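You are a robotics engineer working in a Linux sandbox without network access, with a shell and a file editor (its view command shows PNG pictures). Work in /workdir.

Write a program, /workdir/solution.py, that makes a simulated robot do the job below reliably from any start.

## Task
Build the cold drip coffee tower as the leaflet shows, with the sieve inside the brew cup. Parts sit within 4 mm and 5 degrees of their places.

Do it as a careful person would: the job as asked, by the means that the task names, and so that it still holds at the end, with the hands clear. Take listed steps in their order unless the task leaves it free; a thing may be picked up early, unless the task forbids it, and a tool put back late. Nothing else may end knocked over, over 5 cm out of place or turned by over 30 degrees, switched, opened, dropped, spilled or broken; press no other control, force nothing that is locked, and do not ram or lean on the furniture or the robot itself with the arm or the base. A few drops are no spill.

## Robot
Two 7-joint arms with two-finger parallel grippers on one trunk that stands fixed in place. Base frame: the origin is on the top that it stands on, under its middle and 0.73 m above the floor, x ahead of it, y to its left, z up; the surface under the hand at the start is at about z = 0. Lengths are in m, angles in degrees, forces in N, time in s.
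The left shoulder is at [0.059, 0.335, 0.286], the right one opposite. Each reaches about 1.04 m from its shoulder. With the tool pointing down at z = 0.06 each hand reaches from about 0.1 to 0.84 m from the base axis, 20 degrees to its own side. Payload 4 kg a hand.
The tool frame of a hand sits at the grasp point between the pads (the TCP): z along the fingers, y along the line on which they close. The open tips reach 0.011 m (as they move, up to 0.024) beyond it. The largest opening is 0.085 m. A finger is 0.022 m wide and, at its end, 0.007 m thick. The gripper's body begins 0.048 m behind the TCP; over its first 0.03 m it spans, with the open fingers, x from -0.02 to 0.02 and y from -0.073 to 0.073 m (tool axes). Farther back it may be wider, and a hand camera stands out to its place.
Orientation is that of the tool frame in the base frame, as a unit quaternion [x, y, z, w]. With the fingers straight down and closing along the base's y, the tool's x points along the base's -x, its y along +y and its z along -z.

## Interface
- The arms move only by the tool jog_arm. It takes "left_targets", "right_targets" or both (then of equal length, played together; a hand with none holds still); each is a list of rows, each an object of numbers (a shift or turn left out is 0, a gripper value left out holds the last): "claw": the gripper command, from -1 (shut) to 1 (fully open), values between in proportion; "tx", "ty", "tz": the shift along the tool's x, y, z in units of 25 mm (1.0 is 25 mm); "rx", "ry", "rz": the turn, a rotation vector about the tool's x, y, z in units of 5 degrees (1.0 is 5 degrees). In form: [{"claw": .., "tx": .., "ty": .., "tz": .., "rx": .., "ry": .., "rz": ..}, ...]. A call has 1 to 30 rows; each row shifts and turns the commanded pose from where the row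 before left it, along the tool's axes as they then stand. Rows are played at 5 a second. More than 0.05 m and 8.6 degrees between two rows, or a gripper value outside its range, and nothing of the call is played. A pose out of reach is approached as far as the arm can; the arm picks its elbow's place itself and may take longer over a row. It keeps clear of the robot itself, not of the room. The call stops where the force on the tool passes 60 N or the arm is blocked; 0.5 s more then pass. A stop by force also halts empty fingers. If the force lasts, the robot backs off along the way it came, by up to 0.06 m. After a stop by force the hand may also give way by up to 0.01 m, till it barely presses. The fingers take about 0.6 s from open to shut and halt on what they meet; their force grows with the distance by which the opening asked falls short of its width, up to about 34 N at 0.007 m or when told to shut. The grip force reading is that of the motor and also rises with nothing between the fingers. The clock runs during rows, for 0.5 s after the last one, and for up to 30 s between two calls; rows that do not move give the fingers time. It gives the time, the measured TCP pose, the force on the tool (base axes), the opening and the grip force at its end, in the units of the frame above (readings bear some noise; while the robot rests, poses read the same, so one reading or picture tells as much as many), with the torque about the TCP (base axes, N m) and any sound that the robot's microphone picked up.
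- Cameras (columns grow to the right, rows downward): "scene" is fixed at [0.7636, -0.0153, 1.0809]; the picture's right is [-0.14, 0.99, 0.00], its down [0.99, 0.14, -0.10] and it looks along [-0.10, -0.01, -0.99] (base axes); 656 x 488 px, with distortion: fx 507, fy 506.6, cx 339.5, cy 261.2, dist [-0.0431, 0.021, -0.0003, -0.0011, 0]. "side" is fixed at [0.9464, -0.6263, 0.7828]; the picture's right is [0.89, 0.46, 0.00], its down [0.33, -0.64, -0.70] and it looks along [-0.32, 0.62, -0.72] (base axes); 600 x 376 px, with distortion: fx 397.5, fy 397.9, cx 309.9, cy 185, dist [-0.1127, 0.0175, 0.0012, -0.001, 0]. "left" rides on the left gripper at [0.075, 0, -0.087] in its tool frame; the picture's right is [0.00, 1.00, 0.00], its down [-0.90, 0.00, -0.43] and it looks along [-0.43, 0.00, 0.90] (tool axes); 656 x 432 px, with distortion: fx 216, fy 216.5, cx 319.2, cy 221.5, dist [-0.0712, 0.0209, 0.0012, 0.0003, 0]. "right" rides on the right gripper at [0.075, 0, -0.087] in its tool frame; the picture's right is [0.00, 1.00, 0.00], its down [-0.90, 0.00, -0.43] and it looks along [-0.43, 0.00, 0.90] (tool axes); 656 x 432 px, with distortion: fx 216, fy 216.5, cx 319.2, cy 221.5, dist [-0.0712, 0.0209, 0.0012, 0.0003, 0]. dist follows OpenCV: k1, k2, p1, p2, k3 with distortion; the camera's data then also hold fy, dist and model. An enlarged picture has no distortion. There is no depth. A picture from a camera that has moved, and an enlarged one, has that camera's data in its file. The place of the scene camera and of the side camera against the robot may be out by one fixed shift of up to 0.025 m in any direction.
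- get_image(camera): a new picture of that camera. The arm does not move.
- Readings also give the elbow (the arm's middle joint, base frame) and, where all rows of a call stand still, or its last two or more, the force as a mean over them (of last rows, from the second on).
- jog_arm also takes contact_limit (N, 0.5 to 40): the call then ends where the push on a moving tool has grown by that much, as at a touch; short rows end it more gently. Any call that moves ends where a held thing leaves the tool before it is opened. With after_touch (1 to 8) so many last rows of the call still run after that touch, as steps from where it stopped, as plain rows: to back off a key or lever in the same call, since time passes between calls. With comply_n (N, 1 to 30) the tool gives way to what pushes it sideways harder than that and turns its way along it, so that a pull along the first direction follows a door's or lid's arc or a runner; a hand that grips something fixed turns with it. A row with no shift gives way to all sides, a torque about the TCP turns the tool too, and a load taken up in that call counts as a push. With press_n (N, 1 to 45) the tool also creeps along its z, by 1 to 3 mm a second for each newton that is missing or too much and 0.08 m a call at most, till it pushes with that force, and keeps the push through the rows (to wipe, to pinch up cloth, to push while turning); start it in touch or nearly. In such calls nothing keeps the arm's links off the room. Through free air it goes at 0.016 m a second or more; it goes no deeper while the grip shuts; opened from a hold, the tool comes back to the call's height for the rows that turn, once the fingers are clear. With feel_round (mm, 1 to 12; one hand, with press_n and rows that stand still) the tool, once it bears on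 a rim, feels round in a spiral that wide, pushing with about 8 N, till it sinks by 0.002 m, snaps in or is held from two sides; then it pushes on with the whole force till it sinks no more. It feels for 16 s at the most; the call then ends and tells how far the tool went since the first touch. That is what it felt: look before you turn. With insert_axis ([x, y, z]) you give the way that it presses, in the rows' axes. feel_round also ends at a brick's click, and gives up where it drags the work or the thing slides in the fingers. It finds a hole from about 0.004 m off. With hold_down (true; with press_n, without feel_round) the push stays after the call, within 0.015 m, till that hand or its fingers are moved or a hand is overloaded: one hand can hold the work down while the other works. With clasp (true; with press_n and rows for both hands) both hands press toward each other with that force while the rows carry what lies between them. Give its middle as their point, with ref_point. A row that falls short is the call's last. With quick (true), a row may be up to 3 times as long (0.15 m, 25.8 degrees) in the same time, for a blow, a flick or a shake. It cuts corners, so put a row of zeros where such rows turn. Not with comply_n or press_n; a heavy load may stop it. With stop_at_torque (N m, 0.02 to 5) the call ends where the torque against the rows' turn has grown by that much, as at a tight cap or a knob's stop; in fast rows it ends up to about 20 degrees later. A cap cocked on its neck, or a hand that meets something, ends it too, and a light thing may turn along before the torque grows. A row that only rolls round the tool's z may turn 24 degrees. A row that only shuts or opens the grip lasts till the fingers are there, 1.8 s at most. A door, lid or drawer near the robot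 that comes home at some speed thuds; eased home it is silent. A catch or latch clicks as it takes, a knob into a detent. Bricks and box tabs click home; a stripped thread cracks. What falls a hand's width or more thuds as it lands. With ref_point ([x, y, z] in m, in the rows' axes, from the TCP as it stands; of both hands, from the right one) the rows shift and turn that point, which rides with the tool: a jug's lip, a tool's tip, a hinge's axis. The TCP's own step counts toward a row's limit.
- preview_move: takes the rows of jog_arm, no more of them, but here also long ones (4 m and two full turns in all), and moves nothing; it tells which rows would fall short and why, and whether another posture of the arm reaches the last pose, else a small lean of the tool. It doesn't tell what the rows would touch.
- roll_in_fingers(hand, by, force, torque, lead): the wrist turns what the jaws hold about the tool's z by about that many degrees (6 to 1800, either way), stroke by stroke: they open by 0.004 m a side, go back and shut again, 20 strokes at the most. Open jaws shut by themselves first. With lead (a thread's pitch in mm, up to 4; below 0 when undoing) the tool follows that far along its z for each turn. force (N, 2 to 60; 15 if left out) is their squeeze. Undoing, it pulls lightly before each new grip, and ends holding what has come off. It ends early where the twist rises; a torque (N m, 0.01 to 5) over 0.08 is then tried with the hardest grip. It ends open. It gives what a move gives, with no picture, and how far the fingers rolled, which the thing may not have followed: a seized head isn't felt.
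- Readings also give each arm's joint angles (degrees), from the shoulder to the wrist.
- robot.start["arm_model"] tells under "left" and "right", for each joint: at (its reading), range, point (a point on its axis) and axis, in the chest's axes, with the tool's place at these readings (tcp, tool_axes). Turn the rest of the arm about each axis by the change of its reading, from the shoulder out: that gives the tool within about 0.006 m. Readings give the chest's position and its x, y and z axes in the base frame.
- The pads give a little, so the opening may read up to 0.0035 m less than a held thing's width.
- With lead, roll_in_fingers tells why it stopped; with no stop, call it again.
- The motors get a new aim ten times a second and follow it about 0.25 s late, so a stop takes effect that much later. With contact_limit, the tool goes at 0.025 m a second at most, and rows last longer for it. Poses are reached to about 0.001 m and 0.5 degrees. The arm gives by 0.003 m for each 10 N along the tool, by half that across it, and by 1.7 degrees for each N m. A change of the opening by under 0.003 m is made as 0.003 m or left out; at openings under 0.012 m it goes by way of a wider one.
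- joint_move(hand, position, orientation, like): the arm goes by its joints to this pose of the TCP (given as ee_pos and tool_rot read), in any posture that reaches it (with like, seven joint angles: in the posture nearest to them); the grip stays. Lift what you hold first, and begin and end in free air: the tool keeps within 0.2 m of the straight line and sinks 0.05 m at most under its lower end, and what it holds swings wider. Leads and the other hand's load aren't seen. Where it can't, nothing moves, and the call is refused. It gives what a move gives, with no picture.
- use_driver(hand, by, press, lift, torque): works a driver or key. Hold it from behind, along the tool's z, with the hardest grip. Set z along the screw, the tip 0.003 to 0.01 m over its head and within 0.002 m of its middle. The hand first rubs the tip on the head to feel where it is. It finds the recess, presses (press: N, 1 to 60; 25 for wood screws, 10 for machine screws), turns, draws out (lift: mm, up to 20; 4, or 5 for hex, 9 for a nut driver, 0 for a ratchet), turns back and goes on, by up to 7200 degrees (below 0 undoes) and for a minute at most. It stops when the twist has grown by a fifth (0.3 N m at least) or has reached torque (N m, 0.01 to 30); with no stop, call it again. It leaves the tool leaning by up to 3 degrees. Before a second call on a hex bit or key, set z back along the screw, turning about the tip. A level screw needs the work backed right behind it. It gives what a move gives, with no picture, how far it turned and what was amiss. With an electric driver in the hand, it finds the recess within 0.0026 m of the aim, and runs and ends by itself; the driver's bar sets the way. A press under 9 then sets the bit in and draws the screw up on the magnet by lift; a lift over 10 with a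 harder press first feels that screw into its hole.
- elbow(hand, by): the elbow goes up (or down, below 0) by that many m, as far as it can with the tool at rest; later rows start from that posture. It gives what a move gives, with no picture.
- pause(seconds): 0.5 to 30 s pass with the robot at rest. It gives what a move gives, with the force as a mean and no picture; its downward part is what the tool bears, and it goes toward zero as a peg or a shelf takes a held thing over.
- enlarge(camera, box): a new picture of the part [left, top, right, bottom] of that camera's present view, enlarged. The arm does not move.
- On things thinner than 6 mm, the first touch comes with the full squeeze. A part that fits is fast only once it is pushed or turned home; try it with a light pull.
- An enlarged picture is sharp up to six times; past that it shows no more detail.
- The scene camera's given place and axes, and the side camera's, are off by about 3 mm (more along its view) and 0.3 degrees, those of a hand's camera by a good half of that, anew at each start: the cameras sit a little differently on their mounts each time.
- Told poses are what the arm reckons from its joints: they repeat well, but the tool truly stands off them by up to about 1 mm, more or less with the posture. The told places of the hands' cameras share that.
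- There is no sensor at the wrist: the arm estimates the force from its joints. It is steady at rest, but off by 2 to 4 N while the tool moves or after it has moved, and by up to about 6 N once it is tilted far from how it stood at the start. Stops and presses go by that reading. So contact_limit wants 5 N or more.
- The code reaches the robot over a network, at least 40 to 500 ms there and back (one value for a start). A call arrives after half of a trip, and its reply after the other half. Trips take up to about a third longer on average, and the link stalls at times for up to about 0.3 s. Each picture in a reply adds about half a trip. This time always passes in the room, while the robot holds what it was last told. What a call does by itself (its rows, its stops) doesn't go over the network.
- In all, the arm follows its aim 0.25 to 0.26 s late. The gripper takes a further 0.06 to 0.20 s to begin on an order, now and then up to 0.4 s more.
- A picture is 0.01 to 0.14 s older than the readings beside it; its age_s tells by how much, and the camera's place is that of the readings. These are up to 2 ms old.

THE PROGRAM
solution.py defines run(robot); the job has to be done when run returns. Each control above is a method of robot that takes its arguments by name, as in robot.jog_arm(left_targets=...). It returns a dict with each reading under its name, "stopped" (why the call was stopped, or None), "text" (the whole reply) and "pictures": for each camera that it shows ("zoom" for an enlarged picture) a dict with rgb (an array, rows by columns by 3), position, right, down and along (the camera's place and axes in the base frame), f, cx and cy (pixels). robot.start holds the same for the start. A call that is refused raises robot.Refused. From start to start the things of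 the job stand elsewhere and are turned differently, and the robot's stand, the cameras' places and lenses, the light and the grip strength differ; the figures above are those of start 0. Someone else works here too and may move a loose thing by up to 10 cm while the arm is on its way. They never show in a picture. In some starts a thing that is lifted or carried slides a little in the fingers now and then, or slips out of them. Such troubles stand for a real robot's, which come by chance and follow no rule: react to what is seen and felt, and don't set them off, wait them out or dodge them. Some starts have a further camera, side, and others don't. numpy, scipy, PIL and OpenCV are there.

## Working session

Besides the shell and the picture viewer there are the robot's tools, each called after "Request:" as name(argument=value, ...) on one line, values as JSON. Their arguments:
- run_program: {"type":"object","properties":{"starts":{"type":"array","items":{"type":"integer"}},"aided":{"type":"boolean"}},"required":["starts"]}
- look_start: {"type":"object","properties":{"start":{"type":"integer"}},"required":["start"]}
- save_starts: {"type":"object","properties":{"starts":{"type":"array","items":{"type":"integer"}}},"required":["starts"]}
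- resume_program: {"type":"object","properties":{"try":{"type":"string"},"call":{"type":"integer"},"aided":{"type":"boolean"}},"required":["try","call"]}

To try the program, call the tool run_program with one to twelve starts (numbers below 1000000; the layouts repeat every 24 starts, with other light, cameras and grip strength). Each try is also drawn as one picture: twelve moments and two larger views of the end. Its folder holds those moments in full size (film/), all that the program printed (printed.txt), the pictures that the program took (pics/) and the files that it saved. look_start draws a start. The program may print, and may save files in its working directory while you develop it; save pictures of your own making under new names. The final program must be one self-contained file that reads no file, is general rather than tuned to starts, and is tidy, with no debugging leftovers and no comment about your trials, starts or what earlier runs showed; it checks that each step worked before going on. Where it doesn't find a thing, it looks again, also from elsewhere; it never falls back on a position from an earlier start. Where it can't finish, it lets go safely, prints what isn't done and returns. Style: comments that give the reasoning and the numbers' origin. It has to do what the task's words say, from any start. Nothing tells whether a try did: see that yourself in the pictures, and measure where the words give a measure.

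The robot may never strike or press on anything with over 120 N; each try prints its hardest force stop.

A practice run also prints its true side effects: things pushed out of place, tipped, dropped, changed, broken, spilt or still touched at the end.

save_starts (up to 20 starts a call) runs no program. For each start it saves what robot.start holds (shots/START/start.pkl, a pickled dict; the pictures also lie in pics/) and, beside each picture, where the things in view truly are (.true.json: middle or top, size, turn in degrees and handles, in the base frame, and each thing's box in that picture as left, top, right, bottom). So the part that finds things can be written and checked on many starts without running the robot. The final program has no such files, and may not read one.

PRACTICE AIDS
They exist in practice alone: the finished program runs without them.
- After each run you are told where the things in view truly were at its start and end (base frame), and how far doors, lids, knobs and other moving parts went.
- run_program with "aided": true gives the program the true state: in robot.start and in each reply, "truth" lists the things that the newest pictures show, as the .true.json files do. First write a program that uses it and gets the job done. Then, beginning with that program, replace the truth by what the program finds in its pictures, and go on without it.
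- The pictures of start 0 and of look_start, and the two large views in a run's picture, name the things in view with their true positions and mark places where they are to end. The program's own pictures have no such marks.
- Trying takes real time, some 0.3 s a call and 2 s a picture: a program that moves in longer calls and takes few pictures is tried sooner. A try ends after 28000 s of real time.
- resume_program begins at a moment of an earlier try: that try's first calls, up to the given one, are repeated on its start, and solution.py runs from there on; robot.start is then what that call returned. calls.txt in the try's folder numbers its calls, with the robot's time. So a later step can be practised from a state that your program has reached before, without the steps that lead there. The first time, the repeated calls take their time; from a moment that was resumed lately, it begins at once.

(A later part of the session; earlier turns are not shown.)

```bash
cd /workdir && sed -n 1,330p src/g_job.py
```

```text
# ---------------------------------------------------------------- the job

# The leaflet's steps: the part, the step whose part bears it (0 is the base), and the figures of its Place.
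# Only the fingers' last 6 mm are thin enough to open in the cup, so the sieve is let go half way down the cup's bore.
STEPS = {1: (CARAFE, 0, (0, 0, 20), 5),
         **{2 + post: (LONG_POST, 0, PITCH / MM * way + (0, 0, 6), 14) for post, way in enumerate(around(3))},
         5: (RING, 0, (0, 0, 136), 22),
         6: (CUP, 5, (0, 0, -23), 32),
         7: (SIEVE, 6, (0, 0, 4.5), 55.5, 28.5),
         8: (DISH, 6, (0, 0, 53), 7),
         **{9 + post: (SHORT_POST, 2 + post, (0, 0, 139), 13) for post in range(3)},
         12: (RING, 0, (0, 0, 230), 14),
         13: (RESERVOIR, 12, (0, 0, -20), 29),
         14: (LID, 13, (0, 0, 97), 7),
         15: (ROD, 14, (0, 0, -62), 81)}
TRIES = 14  # for each step
SEARCHES = 6  # in a row that find nothing; each covers the whole mat, so by then the part has left it


class Job:
    def __init__(self, robot):
        readings = dict(robot.start)
        self.setbacks = (Trouble, robot.Refused, ValueError)  # the last from a fit that has nothing to go on
        self.arms = [Arm(robot, name, readings) for name in HANDS]
        self.scene = Camera(robot, "scene")
        self.table = Table()
        self.plan = Planner(self.table, self.arms)
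        self.origin = None  # where the part in hand was taken from
        self.failures = 0  # at the present step
        self.searches = 0  # in vain, since a part was last found

    # ---- moving

    def go(self, arm, goal, within=6 * MM):
        arm.raise_elbow()
        *stops, goal = self.plan.route(arm, goal)
        stride = 28 * MM if arm.load else 45 * MM
        for stop in stops:
            if min(norm(stop.p - arm.pose.p) + 0.1 * norm(turn_between(stop.R, arm.pose.R)), norm(stop.p - goal.p)) > 3 * MM:
                arm.move(stop, stride, max(within, 6 * MM))
                arm.raise_elbow()
        arm.move(goal, stride, within)
        arm.raise_elbow()

    @staticmethod
    def parking(arm):
        """High beside the arm's own end of the mat, where it hides nothing from the scene camera."""
        return Pose((0.42, arm.side * 0.52, 0.34), turn(UP * arm.side * 150 * DEG) @ DOWN)

    def park(self, arm):
        goal = self.parking(arm)
        if arm.load:
            goal = Pose(goal.p, arm.pose.R)
        if norm(arm.pose.p - goal.p) > 30 * MM:
            self.go(arm, goal, 25 * MM)
        if not arm.load:
            arm.unwind(goal)
            if arm.opening < 10 * MM:  # shut fingers hide the middle of the hand's pictures
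                arm.grip(WIDEST)

    def face(self, arm, centre):
        """Goes to where the hand's camera looks across at that point of the tower from the arm's own side."""
        eyes = self.plan.side_eyes(arm, centre + UP * 50 * MM)
        self.go(arm, self.plan.vantage(arm, centre, eyes, 8 * eyes[:, 2]), 25 * MM)

    # ---- finding things

    def scene_views(self, margin):
        """Enlarged pictures along the mat, which overlap by more than a ring's width."""
        low, high = self.table.mat
        reach = (high[0] - low[0]) / 2 + margin + 70 * MM
        middles = np.linspace(low[1] + 0.1 - margin, high[1] - 0.1 + margin, 2 + int((high[1] - low[1]) / 0.3))
        return [self.scene.look(camera_pose(self.scene.lens), ((low[0] + high[0]) / 2, y, low[2]) + reach * around(12),
                                [arm.hand for arm in self.arms]) for y in middles]

    def measure_mat(self, view):
        self.scene.mat, points = find_mat(view)
        self.table.mat = np.percentile(points, (0.5, 99.5), axis=0)

    def learn_hand(self, arm, base):
        """Looks at the base with the hand turned four ways, which parts the camera's error from the base's place."""
        # Nothing as laid out stands higher than 0.17 m.
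        over = Pose(base.pose.p * (1, 1, 0) + UP * 0.22, DOWN)
        turns = over * spins(24)
        views = []
        for roll, pitch in ((-135, 0), (-45, 12), (45, 0), (135, -12)):
            tool = turns[np.argmin(np.abs(arm.posture(turns)[3] + arm.side * roll * DEG))]
            if not views:
                arm.move(tool.raised_to(0.3))
            arm.move(tool.twisted(np.r_[0, 0, 0, tool.R[:, 1] * pitch * DEG], base.middle))
            if not views:
                wide = arm.look(base.surroundings(70 * MM))
                arm.camera.mat = find_mat(wide)[0]
                base, _ = locate([wide], base, (), spans((45, 45, 0)), leeway(base, (2, 2, 2), 0, 3), True)
            views.append(arm.look(base.surroundings(10 * MM)))
        base = Thing(BASE, Pose(base.pose.p, frame_on(UP, base.pose.R[:, 0])).raised_to(MAT))
        base = calibrate(views, base, leeway(base, (5, 5, 2), 0, 3))
        arm.move(arm.pose.raised_to(0.3))
        arm.move(self.parking(arm), within=25 * MM)
        if min(agreement([view], [base], ()) for view in views) < LIKELY:
            raise Trouble("the base is not where it was seen")
        return base

    def get_ready(self):
        """Finds the base, ties the three cameras together on it, and finds the parts."""
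        for arm in self.arms:
            arm.move(arm.pose.raised_to(max(arm.pose.p[2], 0.34)), within=25 * MM)
            arm.unwind(self.parking(arm))
            arm.move(self.parking(arm), within=25 * MM)
        for camera in (self.scene, *(arm.camera for arm in self.arms)):
            camera.offset, camera.error = np.zeros(3), np.zeros(6)
        whole = self.scene.look(camera_pose(self.scene.lens))
        self.measure_mat(whole)
        views = self.scene_views(0)
        seen = self.table.find_standing(BASE, views, LIKELY)
        if not seen:
            raise Trouble("the base is not in sight")
        left = self.learn_hand(self.arms[0], Thing(BASE, seen.pose.raised_to(MAT)))
        right = self.learn_hand(self.arms[1], left)
        if norm(left.pose.p - right.pose.p) > 8 * MM:
            raise Trouble("the base has been moved")
        base = Thing(BASE, Pose((left.pose.p + right.pose.p) / 2, frame_on(UP, left.pose.R[:, 0] + right.pose.R[:, 0])))
        for camera, own in ((self.arms[0].camera, left), (self.arms[1].camera, right), (self.scene, seen)):
            camera.offset = base.pose.p - own.pose.p
        self.table.begin(base)
        self.measure_mat(whole)
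        self.table.gather(views)

    def survey(self):
        """Checks the tower and the loose parts from above, and searches for any part that is missing."""
        table = self.table
        for arm in self.arms:
            self.park(arm)
        views, whole = self.scene_views(STRAY), self.scene.look(camera_pose(self.scene.lens))
        for thing in table.confirm(views, [thing for thing in table.loose if all(arm.load is not thing for arm in self.arms)]):
            table.lose(thing)
        view = best_view(views, table.tower[0].middle)
        if agreement([view], table.tower, table.loose) < LIKELY:
            moved = spun([view], search([view], table.tower, (), spans((110, 110, 0))), ())
            if agreement([view], moved, table.loose) > LIKELY:
                table.move_tower(moved, True)
        for shape in table.missing():
            if not self.dropped_in(shape):
                self.seek(shape, views, whole)
        if not table.missing():
            table.remember(whole)

    def dropped_in(self, shape):
        """A part that was lost over its place may have dropped right into it. Tells whether it is found there."""
        table, step = self.table, self.steps_left()[0]
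        place = self.place(step)
        if STEPS[step][0] is not shape or shape not in table.lost or norm((table.lost[shape] - place.pose.p)[:2]) > 50 * MM:
            return False
        thing = Thing(shape, place.pose)
        for arm in self.arms:
            self.face(arm, thing.middle)
        try:
            self.check(min(self.arms, key=lambda arm: bool(arm.load)), thing, place)
        except Askew:
            return self.adopt(thing)  # to be taken out again
        except Lost:
            return False
        table.seated[step] = thing
        return True

    def adopt(self, thing):
        """A find counts as a loose part only once a hand has seen it from close by and from two sides."""
        self.table.loose.append(thing)
        if not self.verify(thing):
            self.table.loose.remove(thing)
        return thing in self.table.loose

    def outlooks(self, shape, views, whole):
        """Views, and places in them, to seek a part in: where the scene has changed, then all along the mat by hand."""
        table = self.table
        places = [*table.places(STRAY), *table.deck + 40 * MM * around(4)]
        table.changes = table.changes_in(whole)
        yield views, places
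        table.changes = None
        low, high = table.mat
        stations = [np.array([(low[0] + high[0]) / 2, y, table.level]) for y in np.linspace(low[1] + 0.05, high[1] - 0.05, 5)]
        for centre in sorted(stations, key=lambda centre: norm(centre - table.lost.get(shape, table.foot))):
            arm = self.free_arm(centre)
            self.go(arm, self.plan.vantage(arm, centre, centre + 0.42 * UP + 0.12 * around(8), np.zeros(8)), 25 * MM)
            yield [arm.look(centre + 0.3 * around(12))], [place for place in places if abs(place[1] - centre[1]) < 0.16]

    def seek(self, shape, views, whole):
        """Looks for a missing part, and follows up the best three matches of each outlook."""
        for outlook in self.outlooks(shape, views, whole):
            tried = []
            for thing, value in self.table.find(shape, *outlook, fallen=True):
                if value > LIKELY and len(tried) < 3 and not any(map(thing.matches, tried)):
                    tried.append(Thing(shape, thing.pose))
                    if self.adopt(thing):
                        return

    def audit(self):
        """Looks at the whole tower from either side, and strikes off the parts that are no longer in it."""
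        table, views = self.table, []
        skin = np.concatenate([thing.skin for thing in table.tower])
        centre = (skin.min(0) + skin.max(0)) / 2
        for arm in self.arms:
            if not arm.load:
                self.park(self.plan.other(arm))
                self.face(arm, centre)
                views.append(arm.look(skin))
        self.register(views, 0)
        fallen = []
        for thing in table.tower[:0:-1]:
            others = table.things(thing)
            if sum(len(view.marks([thing], others, 5)[0]) for view in views) < 40:  # the sieve, for one, is hidden
                continue
            # Shade takes the colour out of steel and china, so clear edges count by themselves.
            found, value = locate(views, thing, others, spans((2, 2, 0)), leeway(thing, (1, 1, 1), 1), count=1)
            if value < 0.55 and likeness(views, found, others) < SEATED:
                table.lose(thing)
                fallen.append(thing)
            elif thing.shape is RING:  # all that is under it is caged in by its posts
                break
        if any(thing.shape is RING for thing in fallen):
            table.fixtures += fallen  # they may still hang about there, so the hands keep off
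            raise Hopeless("the tower has come apart")
        if fallen:
            raise Trouble("parts have come off the tower")

    # ---- taking

    def inspect(self, arm, thing, hover):
        """Measures the thing from two sides, ending at that pose of the tool. Tells how like its shape it looks."""
        table = self.table
        asides = hover.shifted(70 * MM * around(8) + 20 * MM * UP)
        eyes = (asides * arm.mount).p
        parallax = angle(eyes - thing.middle, (hover * arm.mount).p - thing.middle)
        hidden = [1 - in_sight(thing.skin, eye, [Hand(pose, arm.opening), *table.things(thing)]).mean()
                  for eye, pose in zip(eyes, asides)]
        costs = (np.maximum(arm.strain(asides) - 0.5, 0) * 2 + hidden - parallax
                 + np.maximum(1 - table.clearance(arm.cloud(asides, arm.skin)) / (25 * MM), 0) * 2)
        self.go(arm, asides[np.argmin(costs)])
        frame = thing.surroundings(20 * MM if thing.upright else 40 * MM)  # a lying part may be the other way round
        views = [arm.look(frame)]
        self.go(arm, hover)
        views.append(arm.look(frame))
        found = table.measure(views, thing)
        values = [likeness([view], found, table.things(thing), own=True) for view in views]
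        if min(values) < LIKELY or not table.has_room(found, thing):
            table.mirages.append(thing)
            raise Lost(thing, "is not where it was seen")
        thing.pose = found.pose
        return np.mean(values)

    def free_arm(self, point):
        """The arm on that side, unless it holds something. The other one is taken out of its way."""
        arm = min(self.arms, key=lambda arm: (bool(arm.load), -arm.side * point[1]))
        self.park(self.plan.other(arm))
        return arm

    def verify(self, thing):
        """Measures the thing from close by. Tells whether it is surely there."""
        arm = self.free_arm(thing.middle)
        eyes = thing.middle + np.concatenate([height * UP + 0.06 * around(8) for height in (0.24, 0.32, 0.4)])
        try:
            return self.inspect(arm, thing, self.plan.vantage(arm, thing.middle, eyes, 5 * eyes[:, 2])) > SURE
        except Upset:
            raise
        except Trouble:
            return False

    def check_neighbours(self, arm, thing):
        near = [other for other in self.table.loose if other is not thing and norm(other.middle - thing.middle) < 0.19]
        if near and self.failures < 3:
            for other in self.table.confirm([arm.look(np.concatenate([other.surroundings(15 * MM) for other in near]))], near):
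                raise Lost(other, "has been moved")

    def take(self, choice, place):
        """Grips the chosen part and lifts it clear. The choice is made anew where a closer look speaks against it."""
        for _ in range(3):
            arm, thing, grasp, spin = choice
            self.park(self.plan.other(arm))
            arm.grip(grasp.width + 2 * grasp.slack)
            planned = (thing.pose * spin * grasp.pose)[0]
            self.inspect(arm, thing, planned.shifted(-planned.axis * HOVER))
            self.check_neighbours(arm, thing)
            tool = (thing.pose * spin * grasp.pose)[0]
            if norm(turn_between(tool.R, planned.R)) < 10 * DEG and self.plan.taking(arm, thing, grasp, spin)[1] is not None:
                break
            choice = self.plan.choose([thing], place)
            if choice is None:
                raise Trouble(f"there is no way to take the {thing.shape.name}")
        else:
            raise Trouble(f"the {thing.shape.name} looks different each time")
        back = tool.shifted(-tool.axis * HOVER)
        if norm(back.p - arm.pose.p) > 5 * MM:
            arm.move(back)
        arm.move(tool.shifted(-tool.axis * 50 * MM), 15 * MM, 0.8 * MM)
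        view = arm.look(thing.surroundings(10 * MM))
        if locate([view], thing, self.table.things(thing), spans((2, 2, 0)), spans((1, 1, 1)), count=1)[1] < LIKELY:
            arm.move(back, 15 * MM)
            raise Lost(thing, "has just been moved")
        if arm.feel(tool, 4.5 * MM) > 3 * MM:
            arm.move(back, 15 * MM)
            raise Trouble(f"the hand met something on its way to the {thing.shape.name}")
        arm.move(tool, within=1 * MM)
        arm.grip(0)
        if abs(arm.opening - grasp.width) > 4.5 * MM:
            arm.grip(grasp.width + 2 * grasp.slack)
            arm.move(back, 15 * MM)
            self.table.mirages.append(thing)
            raise Lost(thing, "was not between the fingers")
        self.origin = arm.pinched(thing).pose
        arm.load, arm.in_hand, arm.held_width = thing, arm.pose.inverse() * self.origin, arm.opening
        for stop in self.plan.way_out(arm):
            arm.move(stop, 7 * MM)
        return arm

    # ---- setting down

    def register(self, views, least=LIKELY):
        """Lines the views up on the tower, so that a part is measured against it and not against the arms.

        What the views agree on is taken to be a move of the tower itself, which is returned.
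        """
        tower, others = self.table.tower, self.table.things(*self.table.tower)
        about = tower[0].middle
        found, _ = locate_together(views, tower, others, spans((5, 5, 0)), leeway(tower[0], (1, 1, 1), 0, 0.3), count=1)
        found = [Thing(thing.shape, thing.pose.raised_to(known.pose.p[2])) for thing, known in zip(found, tower)]
        for view in views:
            # A hand that is tilted far may be half a degree off its told pose, which makes 3 mm at the tower.
            across = spans((4, 4, 0), R=view.pose.R)
            seen, _ = locate_together([view], found, others, across, spans((0.7, 0.7, 1)), count=1, trust=0.08)
            view.shift = found[0].middle - seen[0].middle
```

```bash
cd /workdir && sed -n 330,630p src/g_job.py
```

```text
            view.shift = found[0].middle - seen[0].middle
        if agreement(views, found, others) < least:
            raise Upset("the tower is not where it was seen")
        moved = found[0].middle - about
        self.table.move_tower(found, norm(moved) > 3.5 * MM or all(thing.shape is not RING for thing in tower))
        return moved

    def sight(self, arm, thing, place, shift, lean):
        """Measures the part with both hands' cameras; it may be so far out (mm, degrees). Tells whether it was seen."""
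        table = self.table
        anchors = table.tower if place.support in table.tower else []
        near = np.concatenate([thing.surroundings(shift * MM)] + [anchor.skin for anchor in anchors])
        near = near[(norm(near - place.pose.p - UP * place.entry) < 0.09) | (np.arange(len(near)) < len(thing.skin))]
        views = [one.look(near, [self.plan.other(one).hand]) for one in (arm, self.plan.other(arm))]
        moved = self.register(views) if anchors else 0
        if arm.load:
            # Between the pads a part can slide and swing, but hardly move across them. A ring's rim has more play.
            guess, ring = arm.pinched(thing), lean / 3 if thing.shape.holes else 0
            coarse = spans((shift, 2, shift), (ring, lean, ring), arm.pose.R)
            fine = spans((1.5, 1, 1.5), (2, 2, 2) if ring else (0.7, 2, 0.7), arm.pose.R)
        else:
            guess = Thing(thing.shape, thing.pose.shifted(moved))
            coarse, fine = leeway(guess, (shift, shift, shift), lean), leeway(guess, (1.5, 1.5, 1.5), 2, 2)
        # Little shows of a part that is down in its place, and that little fits many poses nearly as well.
        trust = 0.15 if norm(thing.pose.p - place.pose.p) < place.drop + 4 * MM else 0.04
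        found, value = locate(views, guess, table.things(thing), coarse, fine, trust=trust)
        seen = value > LIKELY if arm.load else likeness(views, found, table.things(thing), own=True) > SEATED
        if seen:
            thing.pose = found.pose
            if arm.load:
                arm.in_hand = arm.pose.inverse() * thing.pose
        return seen

    @staticmethod
    def seat(thing, place):
        """The thing's pose at the place, turned about its axis as little as it may be."""
        seat = place.pose
        R = turn(swing(thing.pose.axis, seat.axis)) @ thing.pose.R
        if thing.shape.holes:
            R = seat.R @ turn(UP * 120 * DEG * np.round(turn_between(seat.R, R)[2] / (120 * DEG)))
        return Pose(seat.p, R)

    def miss(self, thing, place, lift):
        """How far any point of the thing is from where it would be so high over its seat."""
        return norm(thing.skin - self.seat(thing, place).shifted(UP * lift).at(thing.shape.skin)).max()

    def aim(self, arm, place, lift):
        return self.seat(arm.load, place).shifted(UP * lift) * arm.in_hand.inverse()

    def insert(self, arm, place, dither):
        """Lines the held part up just over its mouth and lowers it in. Tells whether it has got down to its seat."""
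        thing, over = arm.load, place.entry + 6 * MM
        for _ in range(4):
            arm.move(self.aim(arm, place, over), 8 * MM, 1 * MM)
            if not self.sight(arm, thing, place, 6, 5) and not self.sight(arm, thing, place, 22, 14):
                return False
            if self.miss(thing, place, over) < 2.5 * MM:
                break
        else:
            return False
        arm.move(self.aim(arm, place, over - 2 * MM).shifted(dither), within=0.6 * MM)
        left = arm.feel(self.aim(arm, place, place.drop).shifted(dither), 2 * MM)
        if self.sight(arm, thing, place, 5, 5):
            left = max(thing.middle[2] - place.pose.p[2] - place.drop - thing.shape.height / 2,
                       self.miss(thing, place, place.drop) - 2 * MM)
        return left < 3 * MM

    def let_go(self, arm, release):
        arm.load = None
        arm.grip(arm.held_width + 2 * release)
        arm.move(arm.pose.shifted(-arm.pose.axis * 25 * MM), 6 * MM)
        arm.move(arm.pose.shifted(-arm.pose.axis * (HOVER - 25 * MM)), 20 * MM)

    def goal(self, arm, place):
        """The tool's pose for letting go at the place. A part that cannot get there as it is held is put back."""
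        thing = arm.load
        _, tool = self.plan.setting(arm, thing, arm.in_hand.inverse(), round(arm.held_width, 3), place)
        if tool is None:
            self.put_back(arm)
            raise Trouble(f"the {thing.shape.name} was held badly")
        return tool

    def put(self, arm, place):
        """Sets the held part in its place, lets go and checks that it sits there."""
        thing, watcher = arm.load, self.plan.other(arm)
        tool = self.goal(arm, place)
        self.park(watcher)
        self.go(arm, tool.shifted(UP * (place.entry - place.drop + ARRIVAL)))
        self.go(watcher, self.plan.watch_pose(arm, place), 25 * MM)
        watcher.grip(WIDEST)
        # The later attempts are to the side by about a joint's play and chamfer, in case the pictures mislead.
        for dither in (np.zeros(3), np.zeros(3), *(1.2 * MM * around(3))):
            if not self.sight(arm, thing, place, 22, 14):
                raise Trouble(f"the {thing.shape.name} is not seen in the hand")
            if self.insert(arm, place, dither):
                break
            arm.move(arm.pose.shifted(UP * (place.pose.p[2] + place.entry + 15 * MM - thing.pose.p[2])), 6 * MM)
        else:
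            raise Upset(f"the {thing.shape.name} does not go in")
        # The play of the joints would add up from storey to storey, so a part is eased toward the base's own axis.
        off = (self.table.foot - thing.middle) * (1, 1, 0)
        if 0.6 * MM < norm(off) < 6 * MM:
            arm.move(arm.pose.shifted(unit(off) * min(norm(off), 2 * MM)))
        self.let_go(arm, place.release)
        self.check(arm, thing, place)

    def check(self, arm, thing, place):
        """Makes sure that the part sits in its place. The cup hides the sieve from all but a view from above."""
        seat = self.seat(thing, place)
        for attempt in range(3):
            thing.pose = seat
            if attempt:
                eyes = thing.middle + 0.3 * UP + 0.05 * attempt * around(8)
                self.go(arm, self.plan.vantage(arm, thing.middle, eyes, np.zeros(8)), 25 * MM)
            seen = self.sight(arm, thing, place, 4, 3) or self.sight(arm, thing, place, 12, 15)
            if seen and self.miss(thing, place, 0) < 3.5 * MM:
                # Of the measured pose only the play to the side is kept; the rest follows from what bears the part.
                thing.pose = Pose(np.r_[thing.middle[:2], place.pose.p[2]], place.pose.R)
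                return
        raise Askew(f"the {thing.shape.name} does not sit right") if seen else Lost(thing, "is not in its place")

    def set_down(self, arm, tool):
        """Lowers the held part till it is borne, at about that pose of the tool. If that is in a hole, it feels round."""
        self.go(arm, tool.shifted(UP * 45 * MM))
        for dither in (np.zeros(3), *(3 * MM * around(6)), np.zeros(3)):
            arm.move(arm.pose.raised_to(tool.p[2] + 45 * MM), 8 * MM)
            arm.move(tool.shifted(dither + UP * 40 * MM), within=1 * MM)
            if arm.feel(tool.shifted(dither), 4 * MM) < 6 * MM:
                break
        self.let_go(arm, 4 * MM)

    def put_back(self, arm):
        """Sets the held part down where it was taken from or, if there is no way there, on a free spot as it is held."""
        try:
            self.set_down(arm, self.origin * arm.in_hand.inverse())
        except Trouble as trouble:
            spot = arm.load and not isinstance(trouble, Upset) and self.free_spot(arm.load, arm.load.pose.axis)
            if not spot:
                raise
            self.set_down(arm, arm.pose.shifted(spot.pose.p - arm.load.pose.p))

    # ---- the steps

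    def holder(self):
        return next((arm for arm in self.arms if arm.load), None)

    def free_spot(self, thing, axis, shun=None):
        """The roomiest place nearby, within easy reach and not by the part to shun, for the thing to rest with that axis."""
        low, high = self.table.mat
        resting = Thing(thing.shape, thing.shape.resting(thing.middle, axis, self.table.level))
        shifts = lattice(spans((200, 200, 0)), 20 * MM, 0)[:, :3]
        first, last = resting.box(10 * MM)
        shifts = shifts[np.all((first + shifts > low)[:, :2] & (last + shifts < high)[:, :2], 1)]
        room, there = self.table.clearance(shifts[:, None] + resting.skin, [thing]), thing.middle + shifts
        apart = np.minimum(norm(there - shun.middle), 0.2) if shun else 0
        best = np.argmax(np.minimum(room, 30 * MM) - 0.05 * norm(shifts) - 0.1 * self.table.awkwardness(there) + 0.2 * apart)
        spot = Thing(thing.shape, resting.pose.shifted(shifts[best]))
        return Place(spot, (0, 0, 0), 0) if room[best] > 4 * MM else None

    def set_aside(self, thing, onward=None, shun=None):
        """Sets the thing on a free spot from which it can be taken to the onward place. Tells whether there was a way."""
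        pose = thing.pose
        # It is to stand, or else to lie with its top toward the robot.
        axes = [UP] * int(thing.shape.stands) + [thing.shape.lying(way) for way in around(8)[[4, 3, 5, 2, 6]]]
        if thing.shape is SIEVE:  # too low to be stood up from the side, but its disc rights it from a lean of 45 degrees
            axes[1:] = unit(UP + around(8))
        for spot in filter(None, (self.free_spot(thing, axis, shun) for axis in axes)):
            thing.pose = settled = Pose(spot.pose.p).raised_to(self.table.level) if spot.pose.axis[2] > 0.5 else spot.pose
            suits = not onward or self.plan.choose([thing], onward)
            thing.pose = pose
            choice = suits and self.plan.choose([thing], spot)
            if choice:
                arm = self.take(choice, spot)
                self.set_down(arm, self.goal(arm, spot))
                thing.pose = settled
                return True
        return False

    def make_room(self, thing):
        """Sets aside the closest of the loose parts that hem the thing in. Tells whether it has."""
        gaps = {other: other.gap(thing.skin).min() for other in self.table.loose if other is not thing}
        return any(self.set_aside(other, shun=thing) for other in sorted(gaps, key=gaps.get) if gaps[other] < 45 * MM)

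    def shove(self, thing):
        """Pushes a part that no grasp gets at into the open."""
        plan = not self.table.on_deck(thing.middle) and self.plan.shoving(thing)
        if plan:
            arm, start, end = plan
            self.park(self.plan.other(arm))
            arm.grip(0)
            self.go(arm, start.shifted(-start.axis * HOVER))
            arm.move(start.shifted(-start.axis * 40 * MM), 15 * MM, 1 * MM)
            if arm.feel(start, 4 * MM) < 3 * MM:
                arm.feel(end, 4 * MM)
            arm.move(arm.pose.shifted(-arm.pose.axis * HOVER), 10 * MM)
            raise Lost(thing, "had to be pushed into the open")

    def bring(self, shape, place):
        """Brings a part of that shape to the place. If no one grasp suits both ends, it only makes it ready for that."""
        arm = self.holder()
        if arm and (arm.load.shape is not shape or self.failures % 3 == 0):
            self.put_back(arm)
        if not self.holder():
            things = [thing for thing in self.table.loose if thing.shape is shape]
            self.searches = 0 if things else self.searches + 1
            if not things:
                raise (Trouble if self.searches < SEARCHES else Hopeless)(f"no {shape.name} is found")
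            choice = self.plan.choose(things, place)
            if not choice:
                if not self.verify(things[0]):
                    raise Lost(things[0], "is not where it was seen")
                choice = self.plan.choose(things, place)
            if not choice:
                # The neighbours are left where they are till a push has been given its chance.
                if not self.set_aside(things[0], place) and not (self.failures > 1 and self.make_room(things[0])):
                    self.shove(things[0])
                raise Trouble(f"the {shape.name} could not be taken as it lay")
            arm = self.take(choice, place)
        thing = arm.load
        self.put(arm, place)
        return thing

    def pick_up_reservoir(self):
        """A reservoir that is off its stand leans on other parts or may topple into the tower, so it is seen to first."""
        table, stand = self.table, self.table.stand
        for thing in [thing for thing in table.loose if thing.shape is RESERVOIR]:
            down = not thing.upright or any(arm.load is thing for arm in self.arms)
            off = stand and (down or norm(thing.pose.p - stand.pose.p) > STAND.radius)
            if off and (self.verify(stand) or down):
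                stand.pose = Pose(stand.pose.p).raised_to(table.level)
                self.bring(RESERVOIR, Place(stand, (0, 0, 1), 16))
                self.survey()
            elif down and len(table.tower) == 1 and not self.failures:
                self.set_aside(thing, Place(table.tower[0], (0, 0, 210), 29))
                self.survey()

    def steps_left(self):
        return [step for step in STEPS if step not in self.table.seated]

    def place(self, step):
        _, support, *figures = STEPS[step]
        return Place(self.table.seated[support], *figures)

    def next_step(self):
        step = self.steps_left()[0]
        if step <= 5 and self.failures < TRIES - 3:  # before the first ring roofs it in
            self.pick_up_reservoir()
        self.table.seat(step, self.bring(STEPS[step][0], self.place(step)))

    def build(self):
        """Takes stock and does the next step, over and over; so after any trouble it goes on from what it finds."""
        upset = False
        for _ in range(len(STEPS) * TRIES):
            try:
                if not self.table.tower:
                    self.get_ready()
                self.survey()
                if upset or not self.steps_left():
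                    self.audit()
                if not self.steps_left():
                    return
                self.next_step()
                upset, self.failures = False, 0
            except self.setbacks as trouble:
                print(f"Trouble: {trouble}.")
                if isinstance(trouble, Lost):
                    self.table.lose(trouble.thing)
                upset, self.failures = isinstance(trouble, Upset), self.failures + 1
                if self.failures == TRIES or isinstance(trouble, Hopeless):
                    return
            self.plan.whim = 0.7 * np.clip(self.failures - 1, 0, 4)

    def lower(self, arm):
        """Lowers the held part right where it is, till something bears it."""
        arm.feel(arm.pose.shifted(UP * (self.table.level - arm.load.skin[:, 2].min())), 4 * MM)
        self.let_go(arm, 4 * MM)

    def finish(self):
        """Lets go of what is still held, takes the hands clear and tells what is not done."""
        for action, arm in itertools.product((self.put_back, self.lower, self.park), self.arms):
            try:
                if self.table.tower and (arm.load or action == self.park):
                    action(arm)
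            except self.setbacks as trouble:
                print(f"Trouble: {trouble}.")
        undone = [STEPS[step][0].name for step in self.steps_left()]
        print("Not in place: " + ", ".join(undone) + "." if undone else "The tower is built.")


def run(robot):
    job = Job(robot)
    try:
        job.build()
    finally:
        job.finish()
```

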